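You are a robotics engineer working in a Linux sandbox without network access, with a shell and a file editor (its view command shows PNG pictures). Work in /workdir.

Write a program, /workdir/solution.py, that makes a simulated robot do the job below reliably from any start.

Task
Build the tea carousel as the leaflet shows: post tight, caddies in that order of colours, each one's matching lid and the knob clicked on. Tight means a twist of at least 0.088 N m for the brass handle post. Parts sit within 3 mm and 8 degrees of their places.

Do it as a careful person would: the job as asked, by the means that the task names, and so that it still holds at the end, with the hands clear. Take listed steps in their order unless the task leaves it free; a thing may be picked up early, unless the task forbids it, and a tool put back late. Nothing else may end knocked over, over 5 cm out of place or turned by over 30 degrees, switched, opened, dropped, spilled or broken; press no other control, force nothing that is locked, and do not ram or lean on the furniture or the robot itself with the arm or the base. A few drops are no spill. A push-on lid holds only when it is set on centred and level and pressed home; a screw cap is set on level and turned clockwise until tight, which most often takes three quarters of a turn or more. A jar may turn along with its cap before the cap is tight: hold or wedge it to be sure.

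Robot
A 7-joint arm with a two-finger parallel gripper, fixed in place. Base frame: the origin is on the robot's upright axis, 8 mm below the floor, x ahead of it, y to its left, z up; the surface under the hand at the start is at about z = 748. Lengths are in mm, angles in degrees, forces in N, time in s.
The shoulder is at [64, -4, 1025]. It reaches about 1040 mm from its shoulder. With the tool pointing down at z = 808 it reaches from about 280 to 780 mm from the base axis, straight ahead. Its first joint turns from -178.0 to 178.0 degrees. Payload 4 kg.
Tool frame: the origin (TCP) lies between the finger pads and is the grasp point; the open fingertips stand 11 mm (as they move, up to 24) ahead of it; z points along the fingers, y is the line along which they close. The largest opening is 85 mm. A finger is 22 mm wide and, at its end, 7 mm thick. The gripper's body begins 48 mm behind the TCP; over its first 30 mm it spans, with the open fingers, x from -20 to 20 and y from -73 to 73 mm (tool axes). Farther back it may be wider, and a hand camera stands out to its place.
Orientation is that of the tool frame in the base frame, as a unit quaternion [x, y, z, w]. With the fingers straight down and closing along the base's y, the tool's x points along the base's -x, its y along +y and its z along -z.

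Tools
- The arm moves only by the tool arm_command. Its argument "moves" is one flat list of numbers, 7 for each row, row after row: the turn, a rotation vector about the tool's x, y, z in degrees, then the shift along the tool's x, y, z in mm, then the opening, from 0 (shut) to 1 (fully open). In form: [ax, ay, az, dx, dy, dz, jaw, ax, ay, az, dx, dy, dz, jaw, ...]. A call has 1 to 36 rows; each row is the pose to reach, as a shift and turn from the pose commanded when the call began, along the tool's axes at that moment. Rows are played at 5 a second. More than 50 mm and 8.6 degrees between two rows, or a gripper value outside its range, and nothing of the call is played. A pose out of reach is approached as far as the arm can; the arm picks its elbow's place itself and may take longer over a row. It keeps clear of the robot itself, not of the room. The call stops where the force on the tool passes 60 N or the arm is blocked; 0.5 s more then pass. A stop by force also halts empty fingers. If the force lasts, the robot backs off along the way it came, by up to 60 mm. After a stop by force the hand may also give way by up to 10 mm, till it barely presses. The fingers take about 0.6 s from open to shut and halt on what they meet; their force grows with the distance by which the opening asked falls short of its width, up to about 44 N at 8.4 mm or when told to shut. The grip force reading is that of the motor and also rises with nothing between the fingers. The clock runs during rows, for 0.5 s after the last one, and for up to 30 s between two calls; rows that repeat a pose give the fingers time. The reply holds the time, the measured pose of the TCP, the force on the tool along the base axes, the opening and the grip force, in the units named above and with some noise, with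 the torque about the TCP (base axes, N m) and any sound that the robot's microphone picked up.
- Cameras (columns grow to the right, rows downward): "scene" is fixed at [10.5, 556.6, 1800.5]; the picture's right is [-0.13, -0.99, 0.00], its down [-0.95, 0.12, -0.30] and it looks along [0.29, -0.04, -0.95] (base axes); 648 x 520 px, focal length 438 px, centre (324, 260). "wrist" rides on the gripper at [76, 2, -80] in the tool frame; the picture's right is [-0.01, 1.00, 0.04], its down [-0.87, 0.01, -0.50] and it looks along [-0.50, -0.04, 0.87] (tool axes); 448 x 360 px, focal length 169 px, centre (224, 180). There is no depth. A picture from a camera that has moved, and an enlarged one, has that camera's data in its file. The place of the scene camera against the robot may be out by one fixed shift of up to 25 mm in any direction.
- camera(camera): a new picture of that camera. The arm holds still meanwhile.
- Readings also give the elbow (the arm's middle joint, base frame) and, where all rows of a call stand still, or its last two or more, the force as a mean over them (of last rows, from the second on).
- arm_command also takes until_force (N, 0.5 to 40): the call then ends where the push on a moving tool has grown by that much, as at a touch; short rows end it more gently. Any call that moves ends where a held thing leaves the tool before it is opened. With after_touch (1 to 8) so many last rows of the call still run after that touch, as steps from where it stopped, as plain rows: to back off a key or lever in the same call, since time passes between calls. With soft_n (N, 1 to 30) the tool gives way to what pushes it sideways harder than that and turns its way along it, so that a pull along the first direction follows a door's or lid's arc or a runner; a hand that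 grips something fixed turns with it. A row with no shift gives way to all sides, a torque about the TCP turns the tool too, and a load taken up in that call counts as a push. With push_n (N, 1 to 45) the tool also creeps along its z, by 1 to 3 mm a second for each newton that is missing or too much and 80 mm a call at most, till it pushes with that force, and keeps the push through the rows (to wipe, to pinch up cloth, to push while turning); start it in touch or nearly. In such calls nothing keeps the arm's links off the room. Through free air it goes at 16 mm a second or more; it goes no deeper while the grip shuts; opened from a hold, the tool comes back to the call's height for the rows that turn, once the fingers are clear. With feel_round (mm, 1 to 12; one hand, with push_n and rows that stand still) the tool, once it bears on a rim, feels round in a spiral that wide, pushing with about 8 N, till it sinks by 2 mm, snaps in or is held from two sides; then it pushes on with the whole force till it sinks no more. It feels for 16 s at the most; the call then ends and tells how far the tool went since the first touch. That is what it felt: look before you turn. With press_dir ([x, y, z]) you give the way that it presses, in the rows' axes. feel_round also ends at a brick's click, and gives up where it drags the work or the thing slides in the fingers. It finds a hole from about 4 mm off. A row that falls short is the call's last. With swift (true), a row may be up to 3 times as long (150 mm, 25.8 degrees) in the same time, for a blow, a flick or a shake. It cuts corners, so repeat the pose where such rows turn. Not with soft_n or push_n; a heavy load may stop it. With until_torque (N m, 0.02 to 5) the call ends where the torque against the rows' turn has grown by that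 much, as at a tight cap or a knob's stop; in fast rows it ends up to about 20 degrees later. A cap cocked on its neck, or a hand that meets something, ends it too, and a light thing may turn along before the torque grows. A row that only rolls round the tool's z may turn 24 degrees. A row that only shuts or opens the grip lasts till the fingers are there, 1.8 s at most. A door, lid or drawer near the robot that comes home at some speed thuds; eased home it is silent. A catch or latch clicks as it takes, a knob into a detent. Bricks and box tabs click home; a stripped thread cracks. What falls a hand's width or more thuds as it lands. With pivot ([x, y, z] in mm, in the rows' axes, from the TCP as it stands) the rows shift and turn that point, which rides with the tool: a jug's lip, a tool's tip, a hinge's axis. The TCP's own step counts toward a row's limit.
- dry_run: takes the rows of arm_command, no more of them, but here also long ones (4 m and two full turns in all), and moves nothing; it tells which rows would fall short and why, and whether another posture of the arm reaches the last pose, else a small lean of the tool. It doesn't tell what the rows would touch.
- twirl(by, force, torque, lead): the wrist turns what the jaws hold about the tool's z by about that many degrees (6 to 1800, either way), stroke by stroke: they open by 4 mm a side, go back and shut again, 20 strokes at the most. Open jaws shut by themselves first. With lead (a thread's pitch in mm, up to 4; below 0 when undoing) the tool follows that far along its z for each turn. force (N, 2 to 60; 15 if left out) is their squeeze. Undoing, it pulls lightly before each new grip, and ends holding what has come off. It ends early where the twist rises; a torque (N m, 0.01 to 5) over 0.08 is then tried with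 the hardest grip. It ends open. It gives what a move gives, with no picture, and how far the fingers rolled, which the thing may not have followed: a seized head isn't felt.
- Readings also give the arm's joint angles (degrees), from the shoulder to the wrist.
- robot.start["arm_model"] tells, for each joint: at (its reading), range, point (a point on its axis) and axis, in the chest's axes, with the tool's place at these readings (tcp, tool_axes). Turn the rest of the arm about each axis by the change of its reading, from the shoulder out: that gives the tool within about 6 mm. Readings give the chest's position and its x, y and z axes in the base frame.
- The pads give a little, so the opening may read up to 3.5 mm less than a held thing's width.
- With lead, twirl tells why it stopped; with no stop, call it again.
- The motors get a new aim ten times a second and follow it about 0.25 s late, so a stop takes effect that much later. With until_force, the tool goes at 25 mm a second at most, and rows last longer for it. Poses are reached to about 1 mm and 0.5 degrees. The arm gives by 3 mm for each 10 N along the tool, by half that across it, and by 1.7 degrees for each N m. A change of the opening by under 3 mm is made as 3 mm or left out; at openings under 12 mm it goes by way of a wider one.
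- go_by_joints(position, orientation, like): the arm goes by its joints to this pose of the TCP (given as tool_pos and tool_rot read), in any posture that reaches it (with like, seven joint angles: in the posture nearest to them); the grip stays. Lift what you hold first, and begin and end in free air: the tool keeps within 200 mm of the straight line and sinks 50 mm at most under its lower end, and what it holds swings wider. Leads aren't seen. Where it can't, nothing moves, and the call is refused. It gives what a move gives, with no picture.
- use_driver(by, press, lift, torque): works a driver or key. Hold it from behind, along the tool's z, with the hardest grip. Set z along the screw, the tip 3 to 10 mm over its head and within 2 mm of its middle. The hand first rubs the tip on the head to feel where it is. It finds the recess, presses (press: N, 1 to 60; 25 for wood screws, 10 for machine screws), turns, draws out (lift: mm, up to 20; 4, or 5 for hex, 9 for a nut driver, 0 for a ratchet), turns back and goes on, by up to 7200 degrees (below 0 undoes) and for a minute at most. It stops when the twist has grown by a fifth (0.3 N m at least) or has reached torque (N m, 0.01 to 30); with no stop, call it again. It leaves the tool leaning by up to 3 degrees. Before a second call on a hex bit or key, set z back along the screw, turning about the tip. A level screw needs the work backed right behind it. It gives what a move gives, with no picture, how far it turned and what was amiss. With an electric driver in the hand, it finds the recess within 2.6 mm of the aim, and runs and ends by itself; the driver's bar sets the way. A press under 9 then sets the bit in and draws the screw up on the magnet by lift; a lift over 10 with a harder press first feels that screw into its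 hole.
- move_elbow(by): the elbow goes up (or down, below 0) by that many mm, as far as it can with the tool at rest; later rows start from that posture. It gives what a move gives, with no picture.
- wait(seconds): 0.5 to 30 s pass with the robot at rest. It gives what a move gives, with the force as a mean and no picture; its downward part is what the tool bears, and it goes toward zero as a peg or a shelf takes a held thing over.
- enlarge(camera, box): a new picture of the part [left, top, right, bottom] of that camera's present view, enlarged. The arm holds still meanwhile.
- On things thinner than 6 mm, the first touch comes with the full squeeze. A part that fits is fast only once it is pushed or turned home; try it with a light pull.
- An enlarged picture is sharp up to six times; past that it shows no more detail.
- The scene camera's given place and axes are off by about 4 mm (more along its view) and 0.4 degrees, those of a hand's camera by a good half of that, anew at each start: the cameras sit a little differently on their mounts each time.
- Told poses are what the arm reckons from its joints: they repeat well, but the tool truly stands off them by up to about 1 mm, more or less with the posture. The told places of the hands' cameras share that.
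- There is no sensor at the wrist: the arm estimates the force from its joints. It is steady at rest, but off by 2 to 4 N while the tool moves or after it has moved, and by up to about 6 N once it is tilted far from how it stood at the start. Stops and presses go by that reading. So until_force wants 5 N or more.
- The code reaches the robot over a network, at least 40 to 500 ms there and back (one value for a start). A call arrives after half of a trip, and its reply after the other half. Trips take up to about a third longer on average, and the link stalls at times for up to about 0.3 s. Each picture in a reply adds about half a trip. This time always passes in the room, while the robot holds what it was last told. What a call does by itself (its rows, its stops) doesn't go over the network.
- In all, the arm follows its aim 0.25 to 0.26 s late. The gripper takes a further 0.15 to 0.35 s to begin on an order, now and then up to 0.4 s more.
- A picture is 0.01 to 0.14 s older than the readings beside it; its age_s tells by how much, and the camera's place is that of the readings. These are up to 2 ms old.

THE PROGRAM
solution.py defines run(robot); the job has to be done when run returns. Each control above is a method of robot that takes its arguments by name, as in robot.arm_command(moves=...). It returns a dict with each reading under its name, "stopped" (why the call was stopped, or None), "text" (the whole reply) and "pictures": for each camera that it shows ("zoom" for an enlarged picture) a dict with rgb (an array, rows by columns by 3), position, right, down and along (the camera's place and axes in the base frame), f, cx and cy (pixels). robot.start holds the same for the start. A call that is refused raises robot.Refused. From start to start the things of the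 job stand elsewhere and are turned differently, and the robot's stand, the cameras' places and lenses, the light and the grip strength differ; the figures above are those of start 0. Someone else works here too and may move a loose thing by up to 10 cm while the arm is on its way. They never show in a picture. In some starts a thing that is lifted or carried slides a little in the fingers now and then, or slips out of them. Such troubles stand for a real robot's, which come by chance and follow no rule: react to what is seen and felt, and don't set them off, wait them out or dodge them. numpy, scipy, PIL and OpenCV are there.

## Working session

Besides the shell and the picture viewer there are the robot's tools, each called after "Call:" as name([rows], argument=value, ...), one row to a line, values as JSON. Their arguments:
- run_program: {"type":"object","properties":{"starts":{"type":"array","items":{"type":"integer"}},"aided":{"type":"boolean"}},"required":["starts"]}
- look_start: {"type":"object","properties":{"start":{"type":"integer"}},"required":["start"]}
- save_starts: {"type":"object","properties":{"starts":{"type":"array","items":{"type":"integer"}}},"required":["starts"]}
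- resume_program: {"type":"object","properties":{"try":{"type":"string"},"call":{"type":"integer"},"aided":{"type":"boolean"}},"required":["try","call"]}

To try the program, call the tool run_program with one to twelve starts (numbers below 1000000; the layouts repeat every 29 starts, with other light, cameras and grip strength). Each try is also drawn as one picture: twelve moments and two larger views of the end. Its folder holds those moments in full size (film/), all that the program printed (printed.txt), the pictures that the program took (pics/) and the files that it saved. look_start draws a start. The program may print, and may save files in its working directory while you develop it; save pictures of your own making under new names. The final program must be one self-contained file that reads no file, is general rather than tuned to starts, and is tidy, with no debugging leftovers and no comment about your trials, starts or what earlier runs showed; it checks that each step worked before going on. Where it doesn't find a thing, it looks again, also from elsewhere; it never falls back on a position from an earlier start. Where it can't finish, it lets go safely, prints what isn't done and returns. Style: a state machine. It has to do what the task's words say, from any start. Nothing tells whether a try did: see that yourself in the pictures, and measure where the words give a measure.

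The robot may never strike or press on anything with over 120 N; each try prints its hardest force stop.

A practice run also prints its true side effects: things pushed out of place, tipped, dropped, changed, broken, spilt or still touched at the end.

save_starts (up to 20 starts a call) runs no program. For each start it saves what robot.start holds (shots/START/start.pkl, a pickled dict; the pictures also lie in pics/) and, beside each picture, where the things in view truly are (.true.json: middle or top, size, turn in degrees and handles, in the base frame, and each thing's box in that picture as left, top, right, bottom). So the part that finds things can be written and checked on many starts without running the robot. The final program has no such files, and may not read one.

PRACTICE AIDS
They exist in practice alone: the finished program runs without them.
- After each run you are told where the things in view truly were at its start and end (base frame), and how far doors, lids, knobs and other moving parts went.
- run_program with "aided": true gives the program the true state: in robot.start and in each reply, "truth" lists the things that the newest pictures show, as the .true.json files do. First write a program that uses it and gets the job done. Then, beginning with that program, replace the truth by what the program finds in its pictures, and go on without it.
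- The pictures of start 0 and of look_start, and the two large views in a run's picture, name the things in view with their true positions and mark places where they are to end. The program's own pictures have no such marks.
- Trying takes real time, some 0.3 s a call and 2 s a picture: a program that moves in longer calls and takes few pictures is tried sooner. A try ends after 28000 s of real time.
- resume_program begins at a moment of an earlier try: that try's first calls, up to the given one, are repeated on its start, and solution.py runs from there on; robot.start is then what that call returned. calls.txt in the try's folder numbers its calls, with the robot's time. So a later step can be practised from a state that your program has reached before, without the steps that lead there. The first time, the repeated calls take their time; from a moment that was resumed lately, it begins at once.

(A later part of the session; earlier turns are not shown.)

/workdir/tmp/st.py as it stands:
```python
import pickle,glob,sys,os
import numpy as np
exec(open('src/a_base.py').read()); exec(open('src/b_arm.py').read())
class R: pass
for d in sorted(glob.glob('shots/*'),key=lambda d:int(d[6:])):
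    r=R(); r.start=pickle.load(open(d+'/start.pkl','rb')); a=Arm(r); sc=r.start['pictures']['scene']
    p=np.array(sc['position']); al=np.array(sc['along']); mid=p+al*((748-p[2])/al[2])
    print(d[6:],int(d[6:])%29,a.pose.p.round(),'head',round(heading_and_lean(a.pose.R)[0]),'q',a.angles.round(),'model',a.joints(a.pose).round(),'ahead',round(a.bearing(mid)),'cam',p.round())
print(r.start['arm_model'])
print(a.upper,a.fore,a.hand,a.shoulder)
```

```bash
cd /workdir && for r in runs/054_start* runs/039_start*; do echo $r; grep -E "^(2|3|13|14) arm_c" $r/log.txt | sed -E 's/F \[[^]]*\] M \[[^]]*\]//' | cut -c1-150; done
```

```text
runs/054_start108
2 arm_c {'moves': 22} t 5.2 p [339.1, -60.9, 1093.4]  w 85.1 0.0 q [0, -4, 11, 101, 1, 83, 89] 
13 arm_c {'moves': 14} t 10.6 p [299.7, 153.6, 1093.0]  w 85.1 0.0 q [20, -3, -11, 101, -1, 82, 91] 
14 arm_c {'moves': 10} t 42.8 p [189.3, 408.8, 1005.5]  w 85.1 0.0 q [51, 21, -30, 91, 12, 71, 78] 
runs/054_start28
2 arm_c {'moves': 22} t 5.2 p [328.9, -93.9, 1092.9]  w 85.1 0.1 q [-13, -4, 6, 102, 0, 82, 90] 
13 arm_c {'moves': 14} t 9.9 p [316.3, 125.0, 1093.0]  w 85.1 0.0 q [8, -3, -16, 101, -1, 83, 92] 
14 arm_c {'moves': 11} t 42.8 p [169.6, 400.3, 1006.3]  w 85.1 0.0 q [45, 22, -41, 93, 15, 71, 76] 
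runs/054_start358
2 arm_c {'moves': 24} t 5.7 p [325.8, -102.7, 1092.9]  w 85.3 0.1 q [22, -6, 39, 102, 4, 82, 85] 
13 arm_c {'moves': 14} t 12.0 p [321.0, 116.1, 1093.1]  w 85.3 0.1 q [41, -4, 16, 102, 1, 82, 89] 
14 arm_c {'moves': 12} t 45.1 p [243.6, 466.7, 1013.8]  w 85.3 0.0 q [67, 28, -2, 76, 1, 76, 88] 
runs/054_start361
2 arm_c {'moves': 32} t 7.0 p [12.6, -281.0, 1092.3]  w 85.1 0.0 q [-62, -6, 34, 102, 3, 82, 86] 
13 arm_c {'moves': 17} t 11.8 p [329.8, -94.8, 1093.5]  w 85.1 0.0 q [-24, -4, -4, 101, 0, 82, 90] 
14 arm_c {'moves': 11} t 44.6 p [486.5, 200.6, 1006.4]  w 85.1 0.0 q [5, 27, -31, 83, 14, 74, 78] 
runs/054_start383
2 arm_c {'moves': 30} t 6.9 p [190.3, -253.3, 1093.6]  w 85.1 0.0 q [4, -10, 57, 103, 9, 83, 78] 
13 arm_c {'moves': 17} t 13.5 p [331.3, 84.7, 1093.8]  w 85.1 0.0 q [36, -5, 18, 102, 2, 82, 88] 
14 arm_c {'moves': 13} t 46.8 p [209.2, 497.2, 1008.6]  w 85.1 0.0 q [70, 31, -6, 72, 3, 77, 87] 
runs/054_start386
2 arm_c {'moves': 21} t 5.2 p [322.5, -110.1, 1093.3]  w 85.3 0.0 q [5, -5, 26, 102, 2, 82, 87] 
13 arm_c {'moves': 14} t 12.3 p [323.8, 107.0, 1092.9]  w 85.3 0.1 q [25, -4, 3, 102, 0, 82, 90] 
14 arm_c {'moves': 12} t 45.4 p [203.6, 455.3, 1009.5]  w 85.3 0.1 q [60, 26, -20, 81, 9, 74, 82] 
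runs/054_start57
2 arm_c {'moves': 36} t 2.6 p [425.1, -78.2, 1058.3]  w 85.3 0.0 q [123, -63, 56, 95, 56, 118, 176] ['out of reach, approached as far as the arm can: 
13 arm_c {'moves': 33} t 5.0 p [424.1, -77.5, 1058.2]  w 85.3 0.0 q [123, -63, 56, 96, 56, 117, 175] ['out of reach, approached as far as the arm can:
14 arm_c {'moves': 35} t 36.0 p [422.9, -75.1, 1057.1]  w 85.3 0.0 q [123, -63, 55, 96, 56, 117, 176] ['out of reach, approached as far as the arm can
runs/054_start79
2 arm_c {'moves': 35} t 7.8 p [53.5, -285.0, 1094.1]  w 85.2 0.1 q [2, -24, 65, 102, 22, 88, 59] 
13 arm_c {'moves': 20} t 14.4 p [321.7, 115.3, 1091.3]  w 85.2 0.1 q [54, -5, 28, 102, 3, 82, 87] 
14 arm_c {'moves': 11} t 47.2 p [195.1, 428.4, 1011.7]  w 85.2 0.1 q [77, 21, 7, 87, -3, 72, 92] 
runs/039_start17
2 arm_c {'moves': 23} t 5.5 p [320.6, -116.7, 1092.6]  w 85.2 0.0 q [31, -8, 49, 102, 6, 82, 82] 
13 arm_c {'moves': 9} t 10.4 p [325.8, 101.8, 1093.0]  w 85.2 0.0 q [48, -5, 25, 102, 2, 82, 88] 
14 arm_c {'moves': 12} t 41.5 p [183.0, 416.9, 1014.0]  w 85.2 0.1 q [75, 19, 2, 90, -1, 72, 90] 
runs/039_start45
2 arm_c {'moves': 23} t 5.4 p [302.0, -152.1, 1093.3]  w 85.2 0.1 q [-27, -4, 5, 101, 0, 82, 90] 
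13 arm_c {'moves': 9} t 9.8 p [338.0, 65.2, 1092.5]  w 85.2 0.0 q [-5, -3, -17, 101, -1, 82, 91] 
14 arm_c {'moves': 12} t 42.4 p [222.4, 413.7, 999.4]  w 85.2 0.0 q [39, 27, -45, 88, 20, 73, 71] 
runs/039_start46
2 arm_c {'moves': 20} t 4.8 p [337.9, -62.8, 1092.8]  w 85.2 0.1 q [16, -5, 26, 102, 2, 82, 88] 
13 arm_c {'moves': 9} t 8.7 p [302.2, 152.0, 1092.7]  w 85.2 0.0 q [35, -3, 3, 101, 0, 82, 90] 
14 arm_c {'moves': 10} t 39.3 p [180.6, 414.1, 1014.9]  w 85.2 0.0 q [63, 19, -15, 90, 5, 72, 84] 
runs/039_start47
2 arm_c {'moves': 23} t 5.6 p [305.3, -144.7, 1093.5]  w 85.1 0.1 q [60, -22, 65, 103, 20, 87, 62] 
13 arm_c {'moves': 9} t 11.5 p [336.1, 70.9, 1093.5]  w 85.1 0.1 q [82, -10, 58, 102, 9, 83, 79] 
14 arm_c {'moves': 12} t 44.6 p [250.5, 430.3, 1011.1]  w 85.1 0.0 q [89, 26, 36, 84, -15, 75, 103] 
runs/039_start48
2 arm_c {'moves': 25} t 5.7 p [279.5, -180.5, 1093.1]  w 85.1 0.1 q [-66, -4, -24, 101, -1, 82, 93] 
13 arm_c {'moves': 9} t 10.4 p [344.5, 28.2, 1093.4]  w 85.1 0.0 q [-34, -3, -36, 100, -2, 82, 94] 
14 arm_c {'moves': 12} t 41.2 p [315.1, 387.9, 1011.1]  w 85.1 0.1 q [24, 32, -54, 83, 26, 78, 67] 
runs/039_start49
2 arm_c {'moves': 27} t 6.6 p [196.9, -250.1, 1093.3]  w 85.2 0.1 q [10, -11, 60, 103, 10, 83, 77] 
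13 arm_c {'moves': 9} t 14.0 p [334.0, -78.8, 1092.2]  w 85.2 0.1 q [26, -6, 38, 102, 4, 82, 85] 
14 arm_c {'moves': 13} t 47.4 p [482.9, 305.8, 1021.7]  w 85.2 0.1 q [45, 31, 17, 70, -9, 80, 96] 
runs/039_start51
2 arm_c {'moves': 22} t 5.7 p [336.8, -67.5, 1093.6]  w 85.1 0.0 q [19, -5, 30, 102, 2, 83, 87] 
13 arm_c {'moves': 9} t 14.3 p [304.2, 148.0, 1092.1]  w 85.1 0.1 q [38, -4, 6, 102, 1, 82, 89] 
14 arm_c {'moves': 12} t 46.0 p [198.5, 480.7, 1006.5]  w 85.1 0.1 q [67, 29, -11, 76, 5, 76, 85] 
runs/039_start52
2 arm_c {'moves': 22} t 5.4 p [332.8, -81.5, 1092.7]  w 85.2 0.0 q [-4, -4, 12, 102, 1, 82, 89] 
13 arm_c {'moves': 9} t 11.3 p [310.9, 135.8, 1093.1]  w 85.2 0.0 q [16, -4, -11, 101, -1, 82, 91] 
14 arm_c {'moves': 11} t 42.0 p [230.8, 439.7, 1011.2]  w 85.2 0.1 q [49, 27, -31, 82, 14, 75, 77] 
runs/039_start53
2 arm_c {'moves': 24} t 5.7 p [316.6, -123.9, 1092.8]  w 85.1 0.0 q [45, -12, 60, 103, 10, 83, 78] 
13 arm_c {'moves': 9} t 10.4 p [329.4, 94.6, 1091.8]  w 85.1 0.0 q [61, -6, 38, 102, 4, 82, 85] 
14 arm_c {'moves': 13} t 43.6 p [329.1, 525.8, 1004.6]  w 85.1 0.1 q [72, 42, 22, 54, -14, 86, 98] 
```

```bash
cd /workdir && export OMP_NUM_THREADS=1; python3 tmp/st.py | head -n -2 | sed -E 's/ cam .*//; s/head -?180//' | awk -F'model \\[' '{split($2,a," "); print a[1]+0, $0}' | sort -n | (head -14; echo; tail -6); du -sh shots; df -h . | tail -1
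```

```text
-26 332 13 [ 499. -217.  999.]  q [  -4.   29.   36.   82.  -17.   75. -139.] model [ -26.   27.    0.   81.    0.   73. -154.] ahead 26
-16 378 1 [ 445. -112. 1058.]  q [   3.   13.   25.   90.   -6.   78. -157.] model [ -16.   13.    0.   89.   -0.   78. -164.] ahead 26
-9 57 28 [ 455.  -65. 1050.]  q [118. -47.  78.  92.  46.  97. 142.] model [  -9.   13.    0.   91.   -0.   76. -171.] ahead 28
-5 356 8 [ 542.  -43. 1007.]  q [  22.   29.   44.   82.  -20.   77. -157.] model [  -5.   26.    0.   81.   -0.   74. -175.] ahead 44
-4 360 12 [ 439.  -28. 1048.]  q [119. -43.  79.  96.  42.  93. 138.] model [  -4.   10.    0.   95.   -0.   75. -176.] ahead 49
1 349 1 [ 460.    8. 1068.]  q [-48.  41. -94.  87.  42.  95. 137.] model [  1.  12.   0.  88.  -0.  79. 179.] ahead 25
3 331 12 [ 459.   23. 1038.]  q [-40.  25. -64.  91.  23.  78. 154.] model [  3.  13.   0.  93.  -0.  74. 177.] ahead 57
7 291 1 [ 430.   43. 1097.]  q [-47.  28. -84.  86.  27.  90. 144.] model [  7.   8.   0.  88.  -0.  84. 173.] ahead 23
10 11 11 [ 437.   68. 1060.]  q [-39.  23. -70.  91.  22.  81. 147.] model [ 10.  10.   0.  92.  -0.  77. 170.] ahead 57
12 303 13 [ 503.   91. 1059.]  q [-25.  32. -63.  78.  28.  86. 144.] model [ 12.  20.   0.  80.  -0.  80. 168.] ahead 18
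13 326 7 [ 450.   93. 1051.]  q [-30.  25. -65.  89.  23.  81. 144.] model [ 13.  13.   0.  90.   0.  77. 166.] ahead 67
14 10 10 [ 450.   97. 1108.]  q [-30.  24. -68.  80.  22.  91. 144.] model [ 14.  12.   0.  81.  -0.  87. 166.] ahead 68
15 379 2 [ 448.  103. 1094.]  q [-31.  25. -70.  82.  24.  89. 142.] model [ 15.  12.   0.  84.  -0.  84. 165.] ahead 60
17 323 4 [ 444.  114. 1027.]  q [-27.  25. -63.  93.  23.  76. 140.] model [ 17.  14.   0.  94.  -0.  72. 163.] ahead 35

96 351 3 [  19.  376. 1061.]  q [95. 10. -1. 93.  0. 77. 84.] model [96. 10.  0. 93.  0. 77. 84.] ahead 66
97 354 6 [  4. 460. 989.]  q [96. 24. -1. 87.  0. 69. 83.] model [97. 24.  0. 87. -0. 69. 83.] ahead 60
98 329 10 [  -3.  445. 1017.]  q [92. 21. -8. 86.  3. 73. 79.] model [98. 21.  0. 86. -0. 73. 82.] ahead 63
102 15 15 [ -36.  458. 1020.]  q [ 94.  24. -12.  82.   5.  75.  74.] model [102.  23.   0.  82.  -0.  75.  78.] ahead 69
104 358 10 [ -34.  375. 1087.]  q [ 85.  12. -24.  87.   5.  83.  71.] model [104.  10.   0.  87.   0.  83.  76.] ahead 69
104 363 15 [ -53.  457. 1035.]  q [ 94.  24. -15.  79.   6.  78.  71.] model [104.  23.   0.  80.  -0.  78.  76.] ahead 65
168M	shots
/dev/vda        252G  8.7G   73G  11% /
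```

Call:
save_starts(starts=[1015,1016,1017,1018,1019,1020,1021,1022,1023,1024,1025,1026,1027,1028,1030,1031,1032,1033,1034,1035])

```text
shots/1015: start.pkl, pics/000_scene.true.json, pics/000_wrist.true.json
shots/1016: start.pkl, pics/000_scene.true.json, pics/000_wrist.true.json
shots/1017: start.pkl, pics/000_scene.true.json, pics/000_wrist.true.json
shots/1018: start.pkl, pics/000_scene.true.json, pics/000_wrist.true.json
shots/1019: start.pkl, pics/000_scene.true.json, pics/000_wrist.true.json
shots/1020: start.pkl, pics/000_scene.true.json, pics/000_wrist.true.json
shots/1021: start.pkl, pics/000_scene.true.json, pics/000_wrist.true.json
shots/1022: start.pkl, pics/000_scene.true.json, pics/000_wrist.true.json
shots/1023: start.pkl, pics/000_scene.true.json, pics/000_wrist.true.json
shots/1024: start.pkl, pics/000_scene.true.json, pics/000_wrist.true.json
shots/1025: start.pkl, pics/000_scene.true.json, pics/000_wrist.true.json
shots/1026: start.pkl, pics/000_scene.true.json, pics/000_wrist.true.json
shots/1027: start.pkl, pics/000_scene.true.json, pics/000_wrist.true.json
shots/1028: start.pkl, pics/000_scene.true.json, pics/000_wrist.true.json
shots/1030: start.pkl, pics/000_scene.true.json, pics/000_wrist.true.json
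shots/1031: start.pkl, pics/000_scene.true.json, pics/000_wrist.true.json
shots/1032: start.pkl, pics/000_scene.true.json, pics/000_wrist.true.json
shots/1033: start.pkl, pics/000_scene.true.json, pics/000_wrist.true.json
shots/1034: start.pkl, pics/000_scene.true.json, pics/000_wrist.true.json
shots/1035: start.pkl, pics/000_scene.true.json, pics/000_wrist.true.json
```

```bash
cd /workdir && export OMP_NUM_THREADS=1; python3 tmp/st.py | head -n -2 | sed -E 's/ cam .*//; s/head -?180//' | awk -F'model \\[' '{split($2,a," "); print a[1]+0, $0}' | sort -n | grep -E " 10[0-9][0-9] [0-9]+ \[" | cut -c1-150
```

```text
-9 1016 1 [ 457.  -60. 1062.]  q [119. -45.  79.  91.  45.  98. 143.] model [  -9.   13.    0.   89.   -0.   78. -171.] ahead 23
6 1020 5 [ 458.   45. 1089.]  q [-42.  37. -90.  83.  38.  96. 136.] model [  6.  12.   0.  85.  -0.  83. 174.] ahead 56
6 1021 6 [521.  46. 995.]  q [-26.  33. -53.  85.  27.  75. 151.] model [  6.  23.   0.  86.   0.  70. 174.] ahead 53
19 1017 2 [ 516.  153. 1007.]  q [ -8.  32. -44.  80.  22.  77. 143.] model [ 19.  25.   0.  81.  -0.  73. 161.] ahead 66
21 1028 13 [ 445.  145. 1080.]  q [ -1.  16. -30.  83.   8.  83. 152.] model [ 21.  14.   0.  84.  -0.  82. 160.] ahead 19
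25 1025 10 [ 487.  199. 1018.]  q [  1.  28. -39.  81.  18.  77. 140.] model [ 25.  23.   0.  82.   0.  75. 155.] ahead 66
34 1033 18 [ 413.  234. 1063.]  q [ 13.  18. -28.  84.   9.  80. 138.] model [ 34.  16.   0.  85.  -0.  79. 146.] ahead 63
35 1015 0 [ 396.  234. 1109.]  q [ 27.  14. -10.  80.   2.  87. 143.] model [ 35.  13.   0.  80.  -0.  87. 145.] ahead 66
43 1032 17 [368. 289. 996.]  q [ 39.  18.  -6.  94.   2.  68. 135.] model [ 43.  18.   0.  94.  -0.  68. 137.] ahead 71
45 1022 7 [ 380.  318. 1001.]  q [ 39.  22.  -8.  88.   3.  70. 132.] model [ 45.  22.   0.  88.  -0.  70. 135.] ahead 76
46 1035 20 [ 350.  298. 1009.]  q [ 45.  17.  -1.  94.   0.  70. 134.] model [ 46.  17.   0.  94.  -0.  70. 134.] ahead 28
61 1023 8 [ 265.  376. 1062.]  q [ 59.  16.  -3.  84.   1.  80. 118.] model [ 61.  16.   0.  84.  -0.  80. 119.] ahead 53
62 1026 11 [ 259.  379. 1000.]  q [ 62.  19.  -0.  92.   0.  69. 118.] model [ 62.  19.   0.  92.   0.  69. 118.] ahead 58
68 1027 12 [ 221.  403. 1023.]  q [ 66.  18.  -2.  88.   1.  73. 111.] model [ 68.  18.   0.  88.  -0.  73. 112.] ahead 56
73 1030 15 [ 184.  395. 1037.]  q [ 72.  15.  -0.  90.   0.  75. 108.] model [ 73.  15.   0.  90.   0.  75. 107.] ahead 67
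74 1019 4 [ 179.  424. 1081.]  q [ 74.  18.   0.  79.  -0.  84. 106.] model [ 74.  18.   0.  79.  -0.  84. 106.] ahead 35
74 1034 19 [ 157.  341. 1093.]  q [ 74.   6.  -0.  92.   0.  83. 106.] model [ 74.   6.   0.  92.  -0.  83. 106.] ahead 61
92 1031 16 [  41.  458. 1034.]  q [91. 21. -2. 82.  1. 76. 87.] model [92. 21.  0. 82. -0. 77. 88.] ahead 57
93 1018 3 [  36.  459. 1059.]  q [94. 21.  2. 79. -1. 81. 88.] model [93. 21.  0. 79.  0. 81. 87.] ahead 68
103 1024 9 [ -44.  458. 1040.]  q [ 94.  23. -13.  79.   5.  78.  72.] model [103.  23.   0.  79.   0.  78.  77.] ahead 62
```

```bash
cd /workdir && cat src/h_plan.py
```

```text
# ---------------------------------------------------------------- planning

@dataclass(frozen=True)
class Hold:
    """Where the pads take a part: at this height and diameter, so far behind their tips, on this stretch of it."""
    height: float
    diameter: float
    depth: float
    stretch: tuple


HOLDS = {"foot": [Hold(55, 10.6, 17, (20, 72))],
         "bearing": [Hold(4, 52, 4, (0, 8))],
         "turntable": [Hold(32, 30, 11, (8, 44)), Hold(35, 30, 8, (8, 44))],
         "post": [Hold(52, 20, 17, (20, 70)), Hold(48, 20, 8, (20, 70)), Hold(36, 20, 8, (20, 70))],
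         "knob": [Hold(20, 34, 10, (16, 25))],
         "caddy": [Hold(40, 44, 10, (0, 50)), Hold(45, 44, 6, (0, 50)), Hold(30, 44, 12, (0, 50))],
         "lid": [Hold(7, 46, 6, (0, 13.5))]}
HOLDS["tin"] = HOLDS["caddy"]
RELEASE_PLAY = 6.0
MOST_LEAN = 56.0
TALLEST = 60.0  # of the loose parts
CLEARANCE = 14.0


@dataclass
class Grip:
    """A pose of the tool on a part, with the width between the pads and the opening to come with."""
    tool: Pose
    width: float
    family: tuple = ()  # grips of one family differ only by a turn about the part's axis
    opening: float = FULL_OPENING

    @property
    def way_out(self):
        """Straight up, as far as the pads allow."""
        closing = self.tool.R[:, 1]
        return unit(UP - closing * closing[2])

    def tips(self):
        y, z = self.width / 2 + 7, fingertip(self.width)
        return self.tool.outward([(11 * a, y * b, z) for a in (-1, 1) for b in (-1, 1)])


def lean_of(tool):
    return angle_between(tool.R[:, 2], -UP)


def lying_axes(part):
    """How a lying part is easiest to stand up: nearly across x, the way from the robot."""
    return [turn(compass(way + 90.0) * (95 if part.kind == "post" else 90)) @ UP for way in (115, -115)]


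def side_grips(part):
    """The ways to hold the part across its axis, each with a cost for how little of it the pads get."""
    first, second = across(part.axis)
    frame = Pose(part.pose.p, np.column_stack([first, second, part.axis]))
    standing = abs(part.axis[2]) > 0.7
    upward = part.axis * np.sign(part.axis[2]) if standing else first
    underside = np.min(part.hull() @ upward)
    for hold, pitch, roll in product(HOLDS[part.kind], np.arange(-180, 180, 7.5), range(0, 360, 15)):
        R = frame.R @ turn(UP * roll) @ turn([0, pitch, 0]) @ np.diag([1.0, -1.0, -1.0])
        if -R[2, 2] < np.cos(np.radians(MOST_LEAN)) or abs(R[2, 1]) > 0.42:
            continue
        width, site = hold.diameter * part.size, part.on_axis(hold.height)
        toward_low_corner = np.clip(20 * R[:, 0] @ upward, -5, 5) * (standing and part.height < 20)
        grip = Grip(Pose(site + R @ [toward_low_corner, 0, hold.depth - fingertip(width)], R), width)
        floor = underside if standing else site @ upward - width / 2 + 1.0
        sunk = max(0.0, floor + 1.3 - np.min(grip.tips() @ upward))
        grip.tool = grip.tool.shifted(grip.way_out * sunk / (grip.way_out @ upward))
        grip.family = hold, pitch, round(sunk)
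        heights = np.arange(*hold.stretch, 0.25)[:, None] * part.size
        x, _, z = grip.tool.inward(part.pose.p + heights * part.axis).T
        contact = np.sum((np.abs(x) < 10) & (z < fingertip(width)) & (z > fingertip(width) - 36)) * 0.25 * part.size
        if contact > 2.4:
            yield 10 / contact + 3 * abs(R[2, 1]) + 3 * abs(R[:, 0] @ upward) * standing, grip


def end_grips(part):
    """The ways to hold a lying part from end to end, for when it has rolled against something."""
    if abs(part.axis[2]) < 0.25 and part.height < FULL_OPENING - 15:
        for way, lean in product((1, -1), np.arange(-52.5, 53, 7.5)):
            y, z = part.axis * way, turn(part.axis * lean) @ -across(part.axis)[0]
            tool = Pose(part.middle + z * (2 - fingertip(part.height)), np.column_stack([np.cross(y, z), y, z]))
            yield 5.0, Grip(tool, part.height, ("ends", way))


class Planner:
    """Chooses poses of the tool that the arm reaches with ease and that leave the hand room."""

    def __init__(self, arm, eye, bench):
        self.arm, self.eye, self.bench = arm, eye, bench

    def effort(self, tool, rise=50.0):
        return max(self.arm.strain(tool), self.arm.strain(tool.raised(rise))) + (lean_of(tool) / 40) ** 2

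    def landing(self, part, grip, goals, most_lean=MOST_LEAN):
        """The cost, and the goal and pose of the tool, at which the part in this grip is best let go."""
        def tip_height(goal, tool):
            return replace(grip, tool=tool).tips()[:, 2].min() - goal.lowest

        def surcharge(way):
            lowest_tool = way[1].raised(max(0, 6 - tip_height(*way)))
            return self.bench.crowding(lowest_tool, grip.width + RELEASE_PLAY, [part.name]) + 4 * self.hidden(*way)

        in_part = part.pose.inverse() @ grip.tool
        in_part = in_part.turned(-UP * azimuth(in_part.R[:, 1]), 0)
        options = []
        for (rank, goal), roll in product(enumerate(goals), range(0, 360, 15)):
            tool = goal.pose @ in_part.turned(UP * roll, 0)
            drop = max(0.0, -2.5 - tip_height(goal, tool))
            if lean_of(tool) < most_lean and abs(tool.R[2, 1]) < 0.2 and drop < 5:
                options.append((self.effort(tool) + 0.1 * rank + 3 * drop, (goal, tool)))
        return cheapest(options, surcharge)

    def hidden(self, part, tool):
        """The share of a part that taller ones hide from the wrist camera while the tool hovers over this pose."""
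        hull, eye = part.hull()[::7], self.eye.place(tool.raised(30)).p
        taller = [other for other in self.bench.around(part) if other.top[2] > part.top[2] + 20]
        return sum(other.hides(hull, eye).mean() for other in taller)

    def transfer(self, part, goals, most_lean=MOST_LEAN, failed=()):
        """The cost and the grip with which the part best gets to one of these goals; failed grips are shunned."""
        floor, aside = min(part.lowest, self.bench.level), self.bench.out_from_under(part)
        landings = {}

        def doubt(grip):
            """Whether a grip is like one that failed, or might set a finger on the edge of the board."""
            tips, closing = grip.tips(), grip.tool.R[:, 1]
            alike = sum(abs(closing @ old.tool.R[:, 1]) ** 6 for old in failed if length(grip.tool.p - old.tool.p) < 25)
            if tips[:, 2].min() > self.bench.level - BOARD_THICKNESS / 2:
                return 3 * alike
            return 3 * alike + np.ptp(self.bench.inside_board([part.middle + closing, part.middle - closing]))

        def surcharge(grip):
            if grip.family not in landings:
                landings[grip.family] = self.landing(part, grip, goals, most_lean)[0]
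            if landings[grip.family] == np.inf:
                return np.inf
            crowding, grip.opening = min((self.bench.crowding(grip.tool, grip.width + play), grip.width + play)
                                         for play in (13.0, 7.0))
            if aside.any():
                crowding += self.bench.crowding(grip.tool.shifted(aside), grip.width, [part.name])
            return crowding + landings[grip.family]

        return cheapest([(cost + self.effort(grip.tool) + doubt(grip), grip)
                         for cost, grip in (*side_grips(part), *end_grips(part))
                         if grip.tips()[:, 2].min() > floor + 0.5], surcharge)

    def stopover(self, part, goals, aim, failed):
        """The cost, grip and goals with which the part is best put down, so that it then gets on to the aim."""
        ways = [(np.inf, None, [])]
        while goals:
            cost, grip = self.transfer(part, goals, failed=failed)
            if grip is None:
                break
            goal = self.landing(part, grip, goals)[1][0]
            self.bench.add(goal)
            onward = min(self.transfer(goal, *aim)[0], 15)
            self.bench.add(part)
            ways.append((max(cost, onward), grip, goals))
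            goals = [other for other in goals if other is not goal] if onward > max(cost, 6) else []
        return min(ways, key=lambda way: way[0])

    def fingertip_on(self, point, name):
        """A pose that sets the shut fingertips on this point of the named part."""
        bearing, options = self.arm.bearing(point), []
        for heading, lean in product(range(-135, 136, 15), (0, 6, 12, 22, 32)):
            R = attitude(bearing + heading, np.cross(compass(bearing), UP) * lean)
            tips = Grip(Pose(np.zeros(3), R), 0.0).tips()
            tool = Pose(point - tips[tips[:, 2] < tips[:, 2].min() + 0.2].mean(0), R)
            rolled = length(turn_vector(self.arm.pose.R.T @ R))
            options.append((self.effort(tool, 20.0) + lean / 8 + rolled / 300, tool))
        return cheapest(options, lambda tool: self.bench.crowding(tool, 0.0, [name]))[1]

    def drag(self, part, site):
        """Poses in which the shut fingertips, pressing lightly on a part, slide it into more room near site."""
        hull = part.hull()
        top = flat(part.middle) + UP * (hull[:, 2].max() - 3)

        def crampedness(way):
            room = sum(self.bench.gaps(hull + way * far, [part.name]).min() for far in (5, 20, 40))
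            return 0.2 * length(flat(part.middle + way * 40 - site)) - room

        for way in sorted(compass(np.arange(0.0, 360.0, 30.0)), key=crampedness)[:3]:
            tool = self.fingertip_on(top + way * 0.8 * part.radius * (part.height < part.radius), part.name)
            if tool:
                return [tool, tool.shifted(way * 40)]
        return None

    def stroke(self, table, angle):
        """Poses in which the shut fingers, set low between two rings, take the turntable along by this angle."""
        centre, way, options = table.pose.p, UP * np.sign(angle), []
        notches = azimuth(table.pose.R[:, 0]) + np.arange(30.0, 360.0, 60.0)
        for notch, heading, lean in product(notches, range(0, 360, 30), (0, 20, 28)):
            out = compass(notch)
            R = attitude(notch + heading, np.cross(UP, out) * lean)
            tips = Grip(Pose(np.zeros(3), R), 0.0).tips()
            start = Pose(table.on_axis(11) + out * (77 * table.size - np.min(tips @ out)) - UP * tips[:, 2].min(), R)
            slack = next((gone for gone in range(20)
                          if table.distance(centre + (start.p + tips - centre) @ turn(way * gone).T).min() < 0.5), 20)
            arc = [start.turned(way * gone, centre) for gone in (0, *np.linspace(slack, slack + abs(angle), 8))]
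            options.append((max(self.effort(pose, 70.0) for pose in arc) + 0.3 * (heading % 180 > 0), arc))
        return cheapest(options, lambda arc: sum(self.bench.crowding(pose, 0.0, [table.name]) for pose in arc[:2])
                        + max(self.bench.crowding(pose, 0.0, self.bench.mounted) for pose in arc))[1]

    def viewpoint(self, part, shunned=()):
        """A pose from which the wrist camera has a slanting view of the part, unlike the shunned directions."""
        bearing, hull, around = self.arm.bearing(part.middle), part.hull()[::5], self.bench.around(part)
        options = []
        for heading, lean, further in product(range(-135, 136, 15), (0, 12, 24, 36), (0, 60)):
            R = attitude(bearing + heading, np.cross(compass(bearing), UP) * lean)
            sight = R @ self.eye.told.R[:, 2]
            tool = Pose(part.middle - R @ self.eye.told.p - sight * (165 + 1.3 * part.extent + further), R)
            tool = tool.shifted(sight * max(0.0, self.bench.level + 105 - tool.p[2]) / sight[2])
            rolled = abs(heading - wrap(heading_and_lean(self.arm.pose.R)[0] - self.arm.bearing(self.arm.pose.p)))
            options.append((self.effort(tool, 20.0) + ((angle_between(sight, -UP) - 33) / 15) ** 2 + rolled / 250
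                            + further / 100 + sum(2.0 * (angle_between(sight, way) < 35) for way in shunned), tool))

        def surcharge(tool):
            hidden = 1 - self.eye.foresee(tool, FULL_OPENING).shows(hull, around).mean()
            return 4 * self.bench.crowding(tool, FULL_OPENING) + 4 * hidden

        return cheapest(options, surcharge)[1]

    def route(self, goal, points, loaded):
        """Poses that lead to goal up, across and down, so that these points of the tool frame stay clear.

        They pass over any loose part, wherever it may have been moved; a load is carried no higher than it has to be.
        """
        arm, bench, way = self.arm, self.bench, [self.arm.pose]
        tallest = max([16.0] + [np.ptp(part.hull()[:, 2]) for part in bench.loose()]) if loaded else TALLEST

        def is_clear(pose):
            cloud = pose.outward(points)
            gaps = [cloud[:, 2].min() - bench.level - min(tallest, TALLEST), bench.gaps(cloud).min()]
            return min(*gaps, bench.clutter.distance(cloud).min() if bench.clutter else np.inf) > CLEARANCE

        for z in np.arange(min(arm.pose.p[2], goal.p[2]), max(bench.level + 340, goal.p[2] + 1), 7.0):
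            a, b = (arm.within_reach(pose.at_height(max(z, pose.p[2]))) for pose in (way[-1], goal))
            level = [a, *arm.between(a, b.at_height(a.p[2]), 22.0, 12.0)] if loaded else []
            level = list(takewhile(lambda pose: is_clear(pose) and arm.strain(pose) < np.inf, level))
            if len(level) > 4:
                way += [a, level[-2]]
                a = way[-1]
            for stations in (self.direct_way(a, b), *(self.ways_round(a, b) if loaded else ())):
                path = [a] + [pose for leg in zip(stations, stations[1:]) for pose in arm.between(*leg, 22.0, 12.0)]
                if all(map(is_clear, path)):
                    return [*way[1:], *stations, goal]
        raise Setback("there is no clear way for the hand")

    def direct_way(self, a, b):
        """From a to b; by way of an upright pose at arm's length where the arm could not follow the straight line."""
        arm, line = self.arm, self.arm.between(a, b)
        if not any(arm.strain(pose) == np.inf and arm.joints(pose)[3] > 20 for pose in line):
            return [a, b]
        halfway = line[len(line) // 2]
        out = flat(halfway.p - arm.shoulder)
        place = halfway.p + unit(out) * max(0.0, 380 - length(out))
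        return [a, arm.within_reach(Pose(place, attitude(heading_and_lean(halfway.R)[0]))), b]

    def ways_round(self, a, b):
        """From a to b with a bend to one side or the other, where the arm can follow that."""
        for side in (55, -55):
            bend = b.shifted(turn(UP * side) @ flat(a.p - b.p) * 0.6)
            if max(map(self.arm.strain, self.arm.between(a, bend) + self.arm.between(bend, b))) < 2:
                yield [a, bend, b]
```

```bash
cd /workdir && cat src/k_job.py; cat exp/stuck.py; cat exp/stop3.py; cat tmp/jstat.py
```

```text
# ---------------------------------------------------------------- the state machine

class State(Enum):
    MEASURE = auto()    # find the foot, the kit's size and the cameras' errors
    READ = auto()       # read the order of colours off the leaflet
    SURVEY = auto()     # find the parts
    SEARCH = auto()     # find the parts that have moved or are still missing
    CHOOSE = auto()     # decide what is to be done next
    TURN = auto()       # turn the turntable till the next ring is handy
    PICK = auto()       # get hold of the part in work
    PULL = auto()       # slide a foot that stands too far off toward the robot
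    LIFT = auto()       # lift the part and see how it sits in the fingers
    FREE = auto()       # make room round a part that cannot be gripped
    PUT_ASIDE = auto()  # put the held part on the board, to make room or to grip it anew
    MOUNT = auto()      # set the held part in its place
    CHECK = auto()      # see that the part sits in its place
    SCREW = auto()      # turn the post till it is tight
    PRESS = auto()      # press a lid or the knob till it clicks
    RECOVER = auto()    # after a setback: free the hand and look again
    REVIEW = auto()     # look the finished carousel over
    RETIRE = auto()     # let go and take the hand away
    REPORT = auto()
    END = auto()


MOST_TRIES = 10
MOUNTING_LEAN = 32.0
DETOUR = 2.0  # what it costs to put a part down and grip it anew
EASY_REACH = 680.0  # from the shoulder's axis, for an upright tool over the post


def is_near(part, other):
    return length(part.middle - other.middle) < 3 and angle_between(part.axis, other.axis) < 5


class Job:
    """Each state has a method of its name, which gives the next state or raises a Setback."""

    def __init__(self, robot):
        self.robot = robot
        self.arm = Arm(robot)
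        self.eye = HandCamera(self.arm)
        self.bench = Bench()
        self.planner = Planner(self.arm, self.eye, self.bench)
        self.hand = Hand(self.arm, self.planner, self.bench)
        self.lookout = Lookout(self.hand, self.eye)
        self.carousel = None
        self.site = None      # where the foot is to stand
        self.name = "foot"    # the part in work
        self.goals = []       # where it may be put aside; none if it is to be mounted
        self.done = ["foot"]
        self.tries = Counter()
        self.failed_grips = defaultdict(list)
        self.searches = Counter()  # how often each part that is missing has been searched for

    def run(self):
        state = State.MEASURE
        while state is not State.END:
            try:
                state = getattr(self, state.name.lower())()
            except Exception as setback:  # whatever went wrong, the hand has to let go safely
                print(f"Setback in {state.name} ({self.name}): {setback}")
                self.tries[self.name] += 1
                if state is State.RETIRE:
                    state = State.REPORT
                else:
                    state = State.RECOVER if self.tries[self.name] < MOST_TRIES else State.RETIRE

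    def count(self, what, most):
        self.tries[self.name, what] += 1
        if self.tries[self.name, what] > most:
            raise Setback(f"no headway with {what}")

    def measure(self):
        self.lookout.measure_kit(thorough=self.tries["foot"] > 1)
        return State.READ

    def read(self):
        self.name = "leaflet"
        self.carousel = Carousel(self.bench, self.lookout.read_leaflet())
        print("Colours, clockwise from above:", ", ".join(self.carousel.colours))
        return State.SURVEY

    def survey(self):
        self.lookout.find_missing(thorough=False)
        return State.SEARCH

    def search(self):
        self.lookout.find_moved()
        self.lookout.find_missing(thorough=bool(self.searches))
        return State.CHOOSE

    def choose(self):
        carousel = self.carousel
        self.name, self.goals = next((name for name in self.bench.kit if name not in self.done), None), []
        if self.name is None:
            return State.REVIEW
        missing = [name for name in self.bench.kit if name not in self.bench.parts]
        self.searches = Counter({name: self.searches[name] for name in missing})
        if any(self.searches[name] < (2 if name in ("foot", self.name) else 1) for name in missing):
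            self.searches.update(missing)
            return State.SEARCH
        if "foot" in missing or self.name in missing:
            return State.RETIRE
        if self.name in carousel.mounted:
            return State.CHECK
        self.site = carousel.anchor.pose.p
        if "turntable" not in carousel.mounted:
            self.make_room()
        elif kind_of(self.name) in RIDERS:
            if not carousel.riders():
                carousel.spin(60 * round(wrap(self.ring_heading() - 110) / -60))
            if self.turn_needed():
                return State.TURN
        return State.PICK

    def make_room(self):
        """Turns first to parts that the turntable would cover or that may roll off, then to a foot too far away."""
        foot = self.bench.parts["foot"]
        away = flat(foot.pose.p - self.arm.shoulder)
        if length(away) > EASY_REACH + 8 and self.name == "bearing":
            self.site = foot.pose.p - unit(away) * (length(away) - EASY_REACH + 5)
            self.name, self.goals = "foot", [foot.at(Pose(self.site, foot.pose.R))]
        rim = SHAPES["turntable"].radius * foot.size
        for part in self.bench.others("turntable", "bearing", *self.carousel.mounted):
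            covered = np.linalg.norm((part.hull() - self.site)[:, :2], axis=1).min() < rim + 6
            by_edge = part.lowest < self.bench.level - 0.7 * BOARD_THICKNESS and (part.middle - self.site) @ away < 0
            if covered or (by_edge and 60 < part.tilt < 120):
                self.name, self.goals = part.name, self.waiting_places(part)

    def waiting_places(self, part, axes=()):
        """The part on free spots of the board, as it rests or with these axes, in which x is the way from the robot."""
        places, axes = [], axes or ([UP] if part.tilt < 40 else lying_axes(part))
        for spot, axis in product(self.bench.free_spots(part, self.arm.shoulder, self.site), axes):
            axis = turn(UP * self.arm.bearing(spot)) @ axis
            places.append(part.at(Pose(spot, np.column_stack([*across(axis), axis]))).resting(axis, spot))
        return places

    def ring_heading(self):
        """Which way the ring in work lies from the post; 0 is straight away from the robot."""
        centre = self.carousel.anchor.pose.p
        return wrap(azimuth(self.carousel.seat(self.name).pose.p - centre) - self.arm.bearing(centre))

    def turn_needed(self):
        """The least turn of the turntable that brings the ring in work within easy reach."""
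        centre, seat = self.carousel.anchor.pose.p, self.carousel.seat(self.name)
        out = unit(flat(seat.pose.p - centre))
        tools = [Pose(flat(seat.pose.p) + UP * (centre[2] + 75), attitude(azimuth(out), np.cross(UP, out) * lean))
                 for lean in (0, 10)]

        def trouble(angle):
            poses = [tool.turned(UP * angle, centre) for tool in tools]
            return max(self.planner.effort(pose) + self.bench.crowding(pose, 55, self.bench.parts) for pose in poses)

        troubles = {angle: trouble(angle) for angle in range(-190, 191, 10)}
        if troubles[0] < min(troubles.values()) + 0.5:
            return 0
        return min(range(-180, 181, 10), key=lambda a: max(troubles[a - 10], troubles[a + 10]) + abs(a) / 150)

    def turn(self):
        self.count("turning", 6)
        needed = self.turn_needed()
        for angle in (np.clip(needed, -most, most) for most in (90, 60, 30)):
            arc = self.planner.stroke(self.carousel.anchor, angle)
            if arc:
                self.hand.sweep(arc)
                self.carousel.spin(angle)
                self.lookout.follow(self.carousel)
                self.check_rings()
                return State.CHOOSE
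        raise Setback("the turntable cannot be turned")

    def plan_grip(self, part):
        """A grip that gets the part to its goal or, where that is much easier, into a better posture on a free spot."""
        failed = self.failed_grips[part.name]
        if self.goals:
            return self.planner.transfer(part, self.goals, failed=failed)[1]
        aim = [self.carousel.seat(part.name)], MOUNTING_LEAN
        best, grip = self.planner.transfer(part, *aim, failed)
        detours = [] if part.kind == "turntable" else [[UP]] if part.tilt < 40 else [[UP], lying_axes(part)]
        for count, axes in enumerate(detours, 1):
            goals = self.waiting_places(part, axes)
            if best > DETOUR * count + 2:
                cost, other, useful = self.planner.stopover(part, goals, aim, failed)
                if cost + DETOUR * count < best:
                    best, grip, self.goals = cost + DETOUR * count, other, useful
            aim = goals, MOST_LEAN
        return grip

    def pick(self):
        self.count("picking", 3 * MOST_TRIES)
        part, failed = self.bench.parts[self.name], self.failed_grips[self.name]
        grip = self.plan_grip(part)
        in_vain = max(len(failed), self.tries[self.name, "putting aside"] - 1 if self.goals else 0)
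        if grip is None or in_vain >= 3 * (1 + self.tries[self.name, "making room"]):
            return State.FREE
        rise = max(part.hull()[:, 2].max() + 20, self.bench.level + 70) - grip.tips()[:, 2].min()
        self.hand.travel(self.arm.within_reach(grip.tool.shifted(grip.way_out * rise)), grip.opening)
        shift, lean = (1.2, 0.4) if part.tilt < 4 else ((1.2, 1.2, 0.2), 2)
        seen = self.lookout.glance(part, shift, lean, 1)
        self.bench.add(seen)
        if not is_near(seen, part):
            return State.CHOOSE
        grip.tool = grip.tool.turned(swing(part.axis, seen.axis), part.middle).shifted(seen.middle - part.middle)
        failed.append(grip)
        self.hand.take(seen, grip)
        failed.clear()
        return State.PULL if part.kind == "foot" else State.LIFT

    def pull(self):
        self.arm.move(self.arm.pose.shifted(flat(self.site - self.hand.held.pose.p)).raised(1), shift=4)
        self.hand.let_go()
        self.look_again()
        return State.CHOOSE

    def lift(self):
        self.hand.lift()
        taken = self.hand.held
        self.lookout.find_held()
        if taken.middle[2] - self.hand.held.middle[2] > 6:
            raise Setback(f"the {self.name} slid in the fingers")
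        return State.PUT_ASIDE if self.goals else State.MOUNT

    def free(self):
        """Turns to the part's nearest loose neighbour or, with none to be moved, drags the part into more room."""
        self.count("making room", MOST_TRIES)
        part = self.bench.parts[self.name]
        gaps = {other: other.distance(part.hull()).min() for other in self.bench.loose() if other is not part}
        for other in sorted(gaps, key=gaps.get):
            if gaps[other] < 50 and self.planner.transfer(other, self.waiting_places(other))[1]:
                self.name, self.goals = other.name, self.waiting_places(other)
                return State.PICK
        stroke = self.planner.drag(part, self.site)
        if stroke is None:
            raise Setback(f"there is no way to get at the {part.name}")
        self.hand.sweep(stroke)
        self.bench.add(part.at(part.pose.shifted((stroke[-1].p - stroke[0].p) / 2)))
        self.look_again()
        return State.CHOOSE

    def put_aside(self):
        self.count("putting aside", 2 * MOST_TRIES)
        self.put_down(self.goals)
        self.look_again()
        return State.CHOOSE

    def put_down(self, goals):
        """Sets the held part on the bench, at the best of these goals."""
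        hand = self.hand
        _, way = self.planner.landing(hand.held, hand.grip, goals)
        if way is None:
            raise Setback(f"there is no place for the {hand.load.name} as it sits in the fingers")
        goal, tool = way
        hand.travel(tool.raised(35))
        if hand.feel_down(tool.raised(-BOARD_THICKNESS - 4)) > BOARD_THICKNESS + 10:
            self.lookout.find_held()
            if hand.held.lowest > self.bench.level + 6:
                self.bench.blocked.append(goal.middle)
                raise Setback(f"something is in the way of the {goal.name}")
        hand.let_go()

    def look_again(self):
        """Renews what is known of the loose part in work."""
        if self.name in self.bench.parts and self.name not in self.carousel.mounted[1:]:
            self.lookout.register(self.bench.parts.pop(self.name))

    def mount(self):
        hand, joint, seat = self.hand, JOINTS[kind_of(self.name)], self.carousel.seat(self.name)
        self.count("mounting", 2 * MOST_TRIES)
        _, way = self.planner.landing(hand.held, hand.grip, [seat], MOUNTING_LEAN + 8)
        if way is None:
            raise Setback(f"the {self.name} has shifted in the fingers")
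        hand.travel(way[1].raised(joint.entry * seat.size + 18))
        carried = hand.held
        view = self.lookout.find_held(also=[seat])
        if not is_near(hand.held, carried):
            return State.MOUNT
        if self.name != "turntable":
            base = self.lookout.refit(self.carousel.base(self.name), view, (1.2, 1.2, 0.6), 0.3, 1.5)
            seat = self.carousel.seat(self.name, base)
        self.arm.clicked = False
        hand.slide_on(seat, joint)
        hand.let_go()
        self.carousel.mounted.append(self.name)
        return State.CHECK

    def is_seated(self, name):
        """Whether a picture from where the hand is shows the part in its place."""
        seat = self.carousel.seat(name)
        try:
            part = self.lookout.glance(seat, 1.2, 1.5, 1)
        except Setback:
            return False
        proud = JOINTS[seat.kind].proud
        off = part.pose.p - seat.pose.p - UP * proud
        return length(flat(off)) < 3 and abs(off[2]) < 3 + proud and part.tilt < 5

    def verify(self, name):
        """Whether the part sits in its place, as seen from here or else from one of two other sides."""
        sights = []
        while not self.is_seated(name):
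            if len(sights) == 2:
                return False
            self.hand.travel(self.planner.viewpoint(self.carousel.seat(name), sights) or self.arm.pose, FULL_OPENING)
            sights.append(self.eye.place(self.arm.pose).R[:, 2])
        return True

    def redo(self, name, why):
        """Counts a mounted part as loose again."""
        self.name = name
        self.carousel.mounted.remove(name)
        self.done = [other for other in self.done if other in self.carousel.mounted]
        raise Setback(f"the {name} {why}")

    def check_rings(self):
        """Sees that the caddies that have been set still stand in their rings."""
        for colour, uppermost in {rider.colour: rider for rider in self.carousel.riders()}.items():
            if uppermost.name in self.done and not self.verify(uppermost.name):
                name = self.carousel.unite(colour) if uppermost.kind == "lid" else uppermost.name
                self.redo(name, "has left its ring")

    def check(self):
        self.lookout.follow(self.carousel)
        if not self.verify(self.name):
            self.redo(self.name, "does not sit in its place")
        if self.name == "post":
            return State.SCREW
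        return State.PRESS if JOINTS[kind_of(self.name)].proud else self.tick_off()

    def tick_off(self):
        self.done.append(self.name)
        return State.CHOOSE

    def screw(self):
        """Turns the post till the foot and the turntable go along with it, and then tightens it."""
        for _ in range(9):
            self.hand.screw_stroke(self.bench.parts["post"])
            if self.turntable_went_along():
                break
        twist = self.hand.tighten(self.bench.parts["post"])
        self.hand.draw_off(self.bench.parts["post"].top[2])
        if twist < 1.5 * TIGHT:
            raise Setback(f"the post took a twist of only {twist:.2f} N m")
        print(f"The post took a twist of {twist:.2f} N m.")
        self.lookout.follow(self.carousel)
        return self.tick_off()

    def turntable_went_along(self):
        before = self.carousel.anchor
        view, around = self.eye.picture(before.hull(), 5), self.bench.around(before)
        after = max((try_fit(before.at(before.pose.turned(UP * angle, before.pose.p)), view, around, 1.0, 0.2, 5)
                     for angle in (0, -15, -30, -45)), key=evidence)
        turned = wrap(azimuth(after.pose.R[:, 0]) - azimuth(before.pose.R[:, 0]))
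        self.carousel.spin(turned)
        return abs(wrap(6 * turned)) / 6 > 5

    def press(self):
        for _ in range(2):
            if not self.arm.clicked:
                self.hand.press_home(self.bench.parts[self.name])
                self.lookout.follow(self.carousel)
        if not self.arm.clicked:
            self.redo(self.name, "did not click on")
        return self.tick_off()

    def free_hand(self):
        """Puts down what the hand holds, as it lies in the fingers, and brings the hand up."""
        hand = self.hand
        self.arm.stay(4)
        if hand.has_hold and length(flat(hand.held.middle - hand.origin.middle)) < 12:
            hand.feel_down(self.arm.pose.raised(hand.origin.lowest - hand.held.lowest - 4))
            hand.let_go()
        elif hand.has_hold:
            self.arm.move(self.arm.within_reach(self.arm.pose.raised(20)), shift=10)
            self.put_down(self.waiting_places(hand.held, [UP, *lying_axes(hand.held), -UP]))
        else:
            if hand.load:
                self.bench.add(hand.held.resting(hand.held.axis, flat(hand.held.middle) + UP * self.bench.level))
            hand.load = None
            hand.draw_off(max(self.arm.pose.p[2], self.bench.level + 70))

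    def recover(self):
        self.free_hand()
        if self.carousel is None:
            return State.READ if self.bench.parts else State.MEASURE
        self.look_again()
        if "foot" in self.bench.parts:
            self.lookout.follow(self.carousel)
            self.check_rings()
        return State.SEARCH

    def review(self):
        self.name = "carousel"
        self.lookout.follow(self.carousel)
        self.check_rings()
        return State.RETIRE

    def retire(self):
        arm, hand = self.arm, self.hand
        try:
            self.free_hand()
        except (Setback, self.robot.Refused):
            arm.move(arm.pose.at_height(self.bench.level), shift=4, until_force=TOUCH)
            hand.draw_off(arm.pose.p[2] + 40)
        arm.move(arm.within_reach(arm.pose.at_height(max(arm.pose.p[2], self.bench.level + 300))))
        return State.REPORT

    def report(self):
        steps = self.bench.kit if self.carousel else ["the whole carousel"]
        undone = [name for name in steps if name not in self.done]
        print("Not done: " + ", ".join(undone) if undone else "The carousel is built.")
        return State.END


def run(robot):
    Job(robot).run()
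def run(robot):
    robot.start["pictures"]=robot.camera(camera="scene")["pictures"]; J=Job(robot); arm=J.arm; arm.jaw=0
    def show(w): print(w,arm.pose.p.round().tolist(),np.round(arm.reading['joint angles']).tolist(),arm.reading['stopped'],[l for l in arm.reading['text'].splitlines() if 'reach' in l],arm.reading['t'],arm.width)
    call=arm.call
    def c(control,**k): r=call(control,**k); show(control); return r
    arm.call=c
    out = compass(40.)
    high=Pose(flat(arm.shoulder) + out * 520 + UP * (748 + 330),attitude(azimuth(out), np.cross(out, UP) * 35))
    J.hand.go_clear(high, strict=False)
    def fk(angles):
        pose = arm.first_pose
        for (point, axis, first), angle in zip(arm.hinges[::-1], angles[::-1]): pose = pose.turned(axis * (angle - first), point)
        return pose
    def gj(angles):
        pose=fk(angles)
        try: arm.call("go_by_joints", position=pose.p.tolist(), like=angles.tolist(),orientation=Rotation.from_matrix(pose.R).as_quat().tolist()); return True
        except robot.Refused as e: print('refused',angles.round(),e)
    a,b=arm.angles,arm.joints(arm.pose); b[5]=-22
    if all(gj(q) for q in np.linspace(a,b,3)[1:]):
        arm.move(high)
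def DEV_STOP(J,st): return sum(v for k,v in J.tries.items() if isinstance(k,str))>=3
import glob,re,numpy as np,ast,collections
U,F=420.7,314.3
def margin(q):
    j4,j5,j6=np.radians(q[3:6]); s=np.sqrt(U*U+F*F+2*U*F*np.cos(j4)); b=np.arccos((F*F+s*s-U*U)/(2*F*s))
    return np.degrees(np.arccos(np.cos(j6)*np.cos(b)-np.sin(j6)*np.cos(j5)*np.sin(b))-b)
for f in sorted(glob.glob('runs/0[234]*/log.txt')):
    st='';Q=[]
    for l in open(f):
        if l.startswith('# STATE'): st=' '.join(l.split()[2:4])
        m=re.search(r' q (\[[^\]]*\])',l)
        if m and not l.startswith('#'): Q.append((int(l.split()[0]),st,ast.literal_eval(m.group(1))))
    d={}
    for n,st,q in Q:
        m=margin(q)
        if m<12: k=st if 'TURN' not in st else 'TURN'; d[k]=min(d.get(k,99),round(m))
    if d: print(f[5:-8],d)
```

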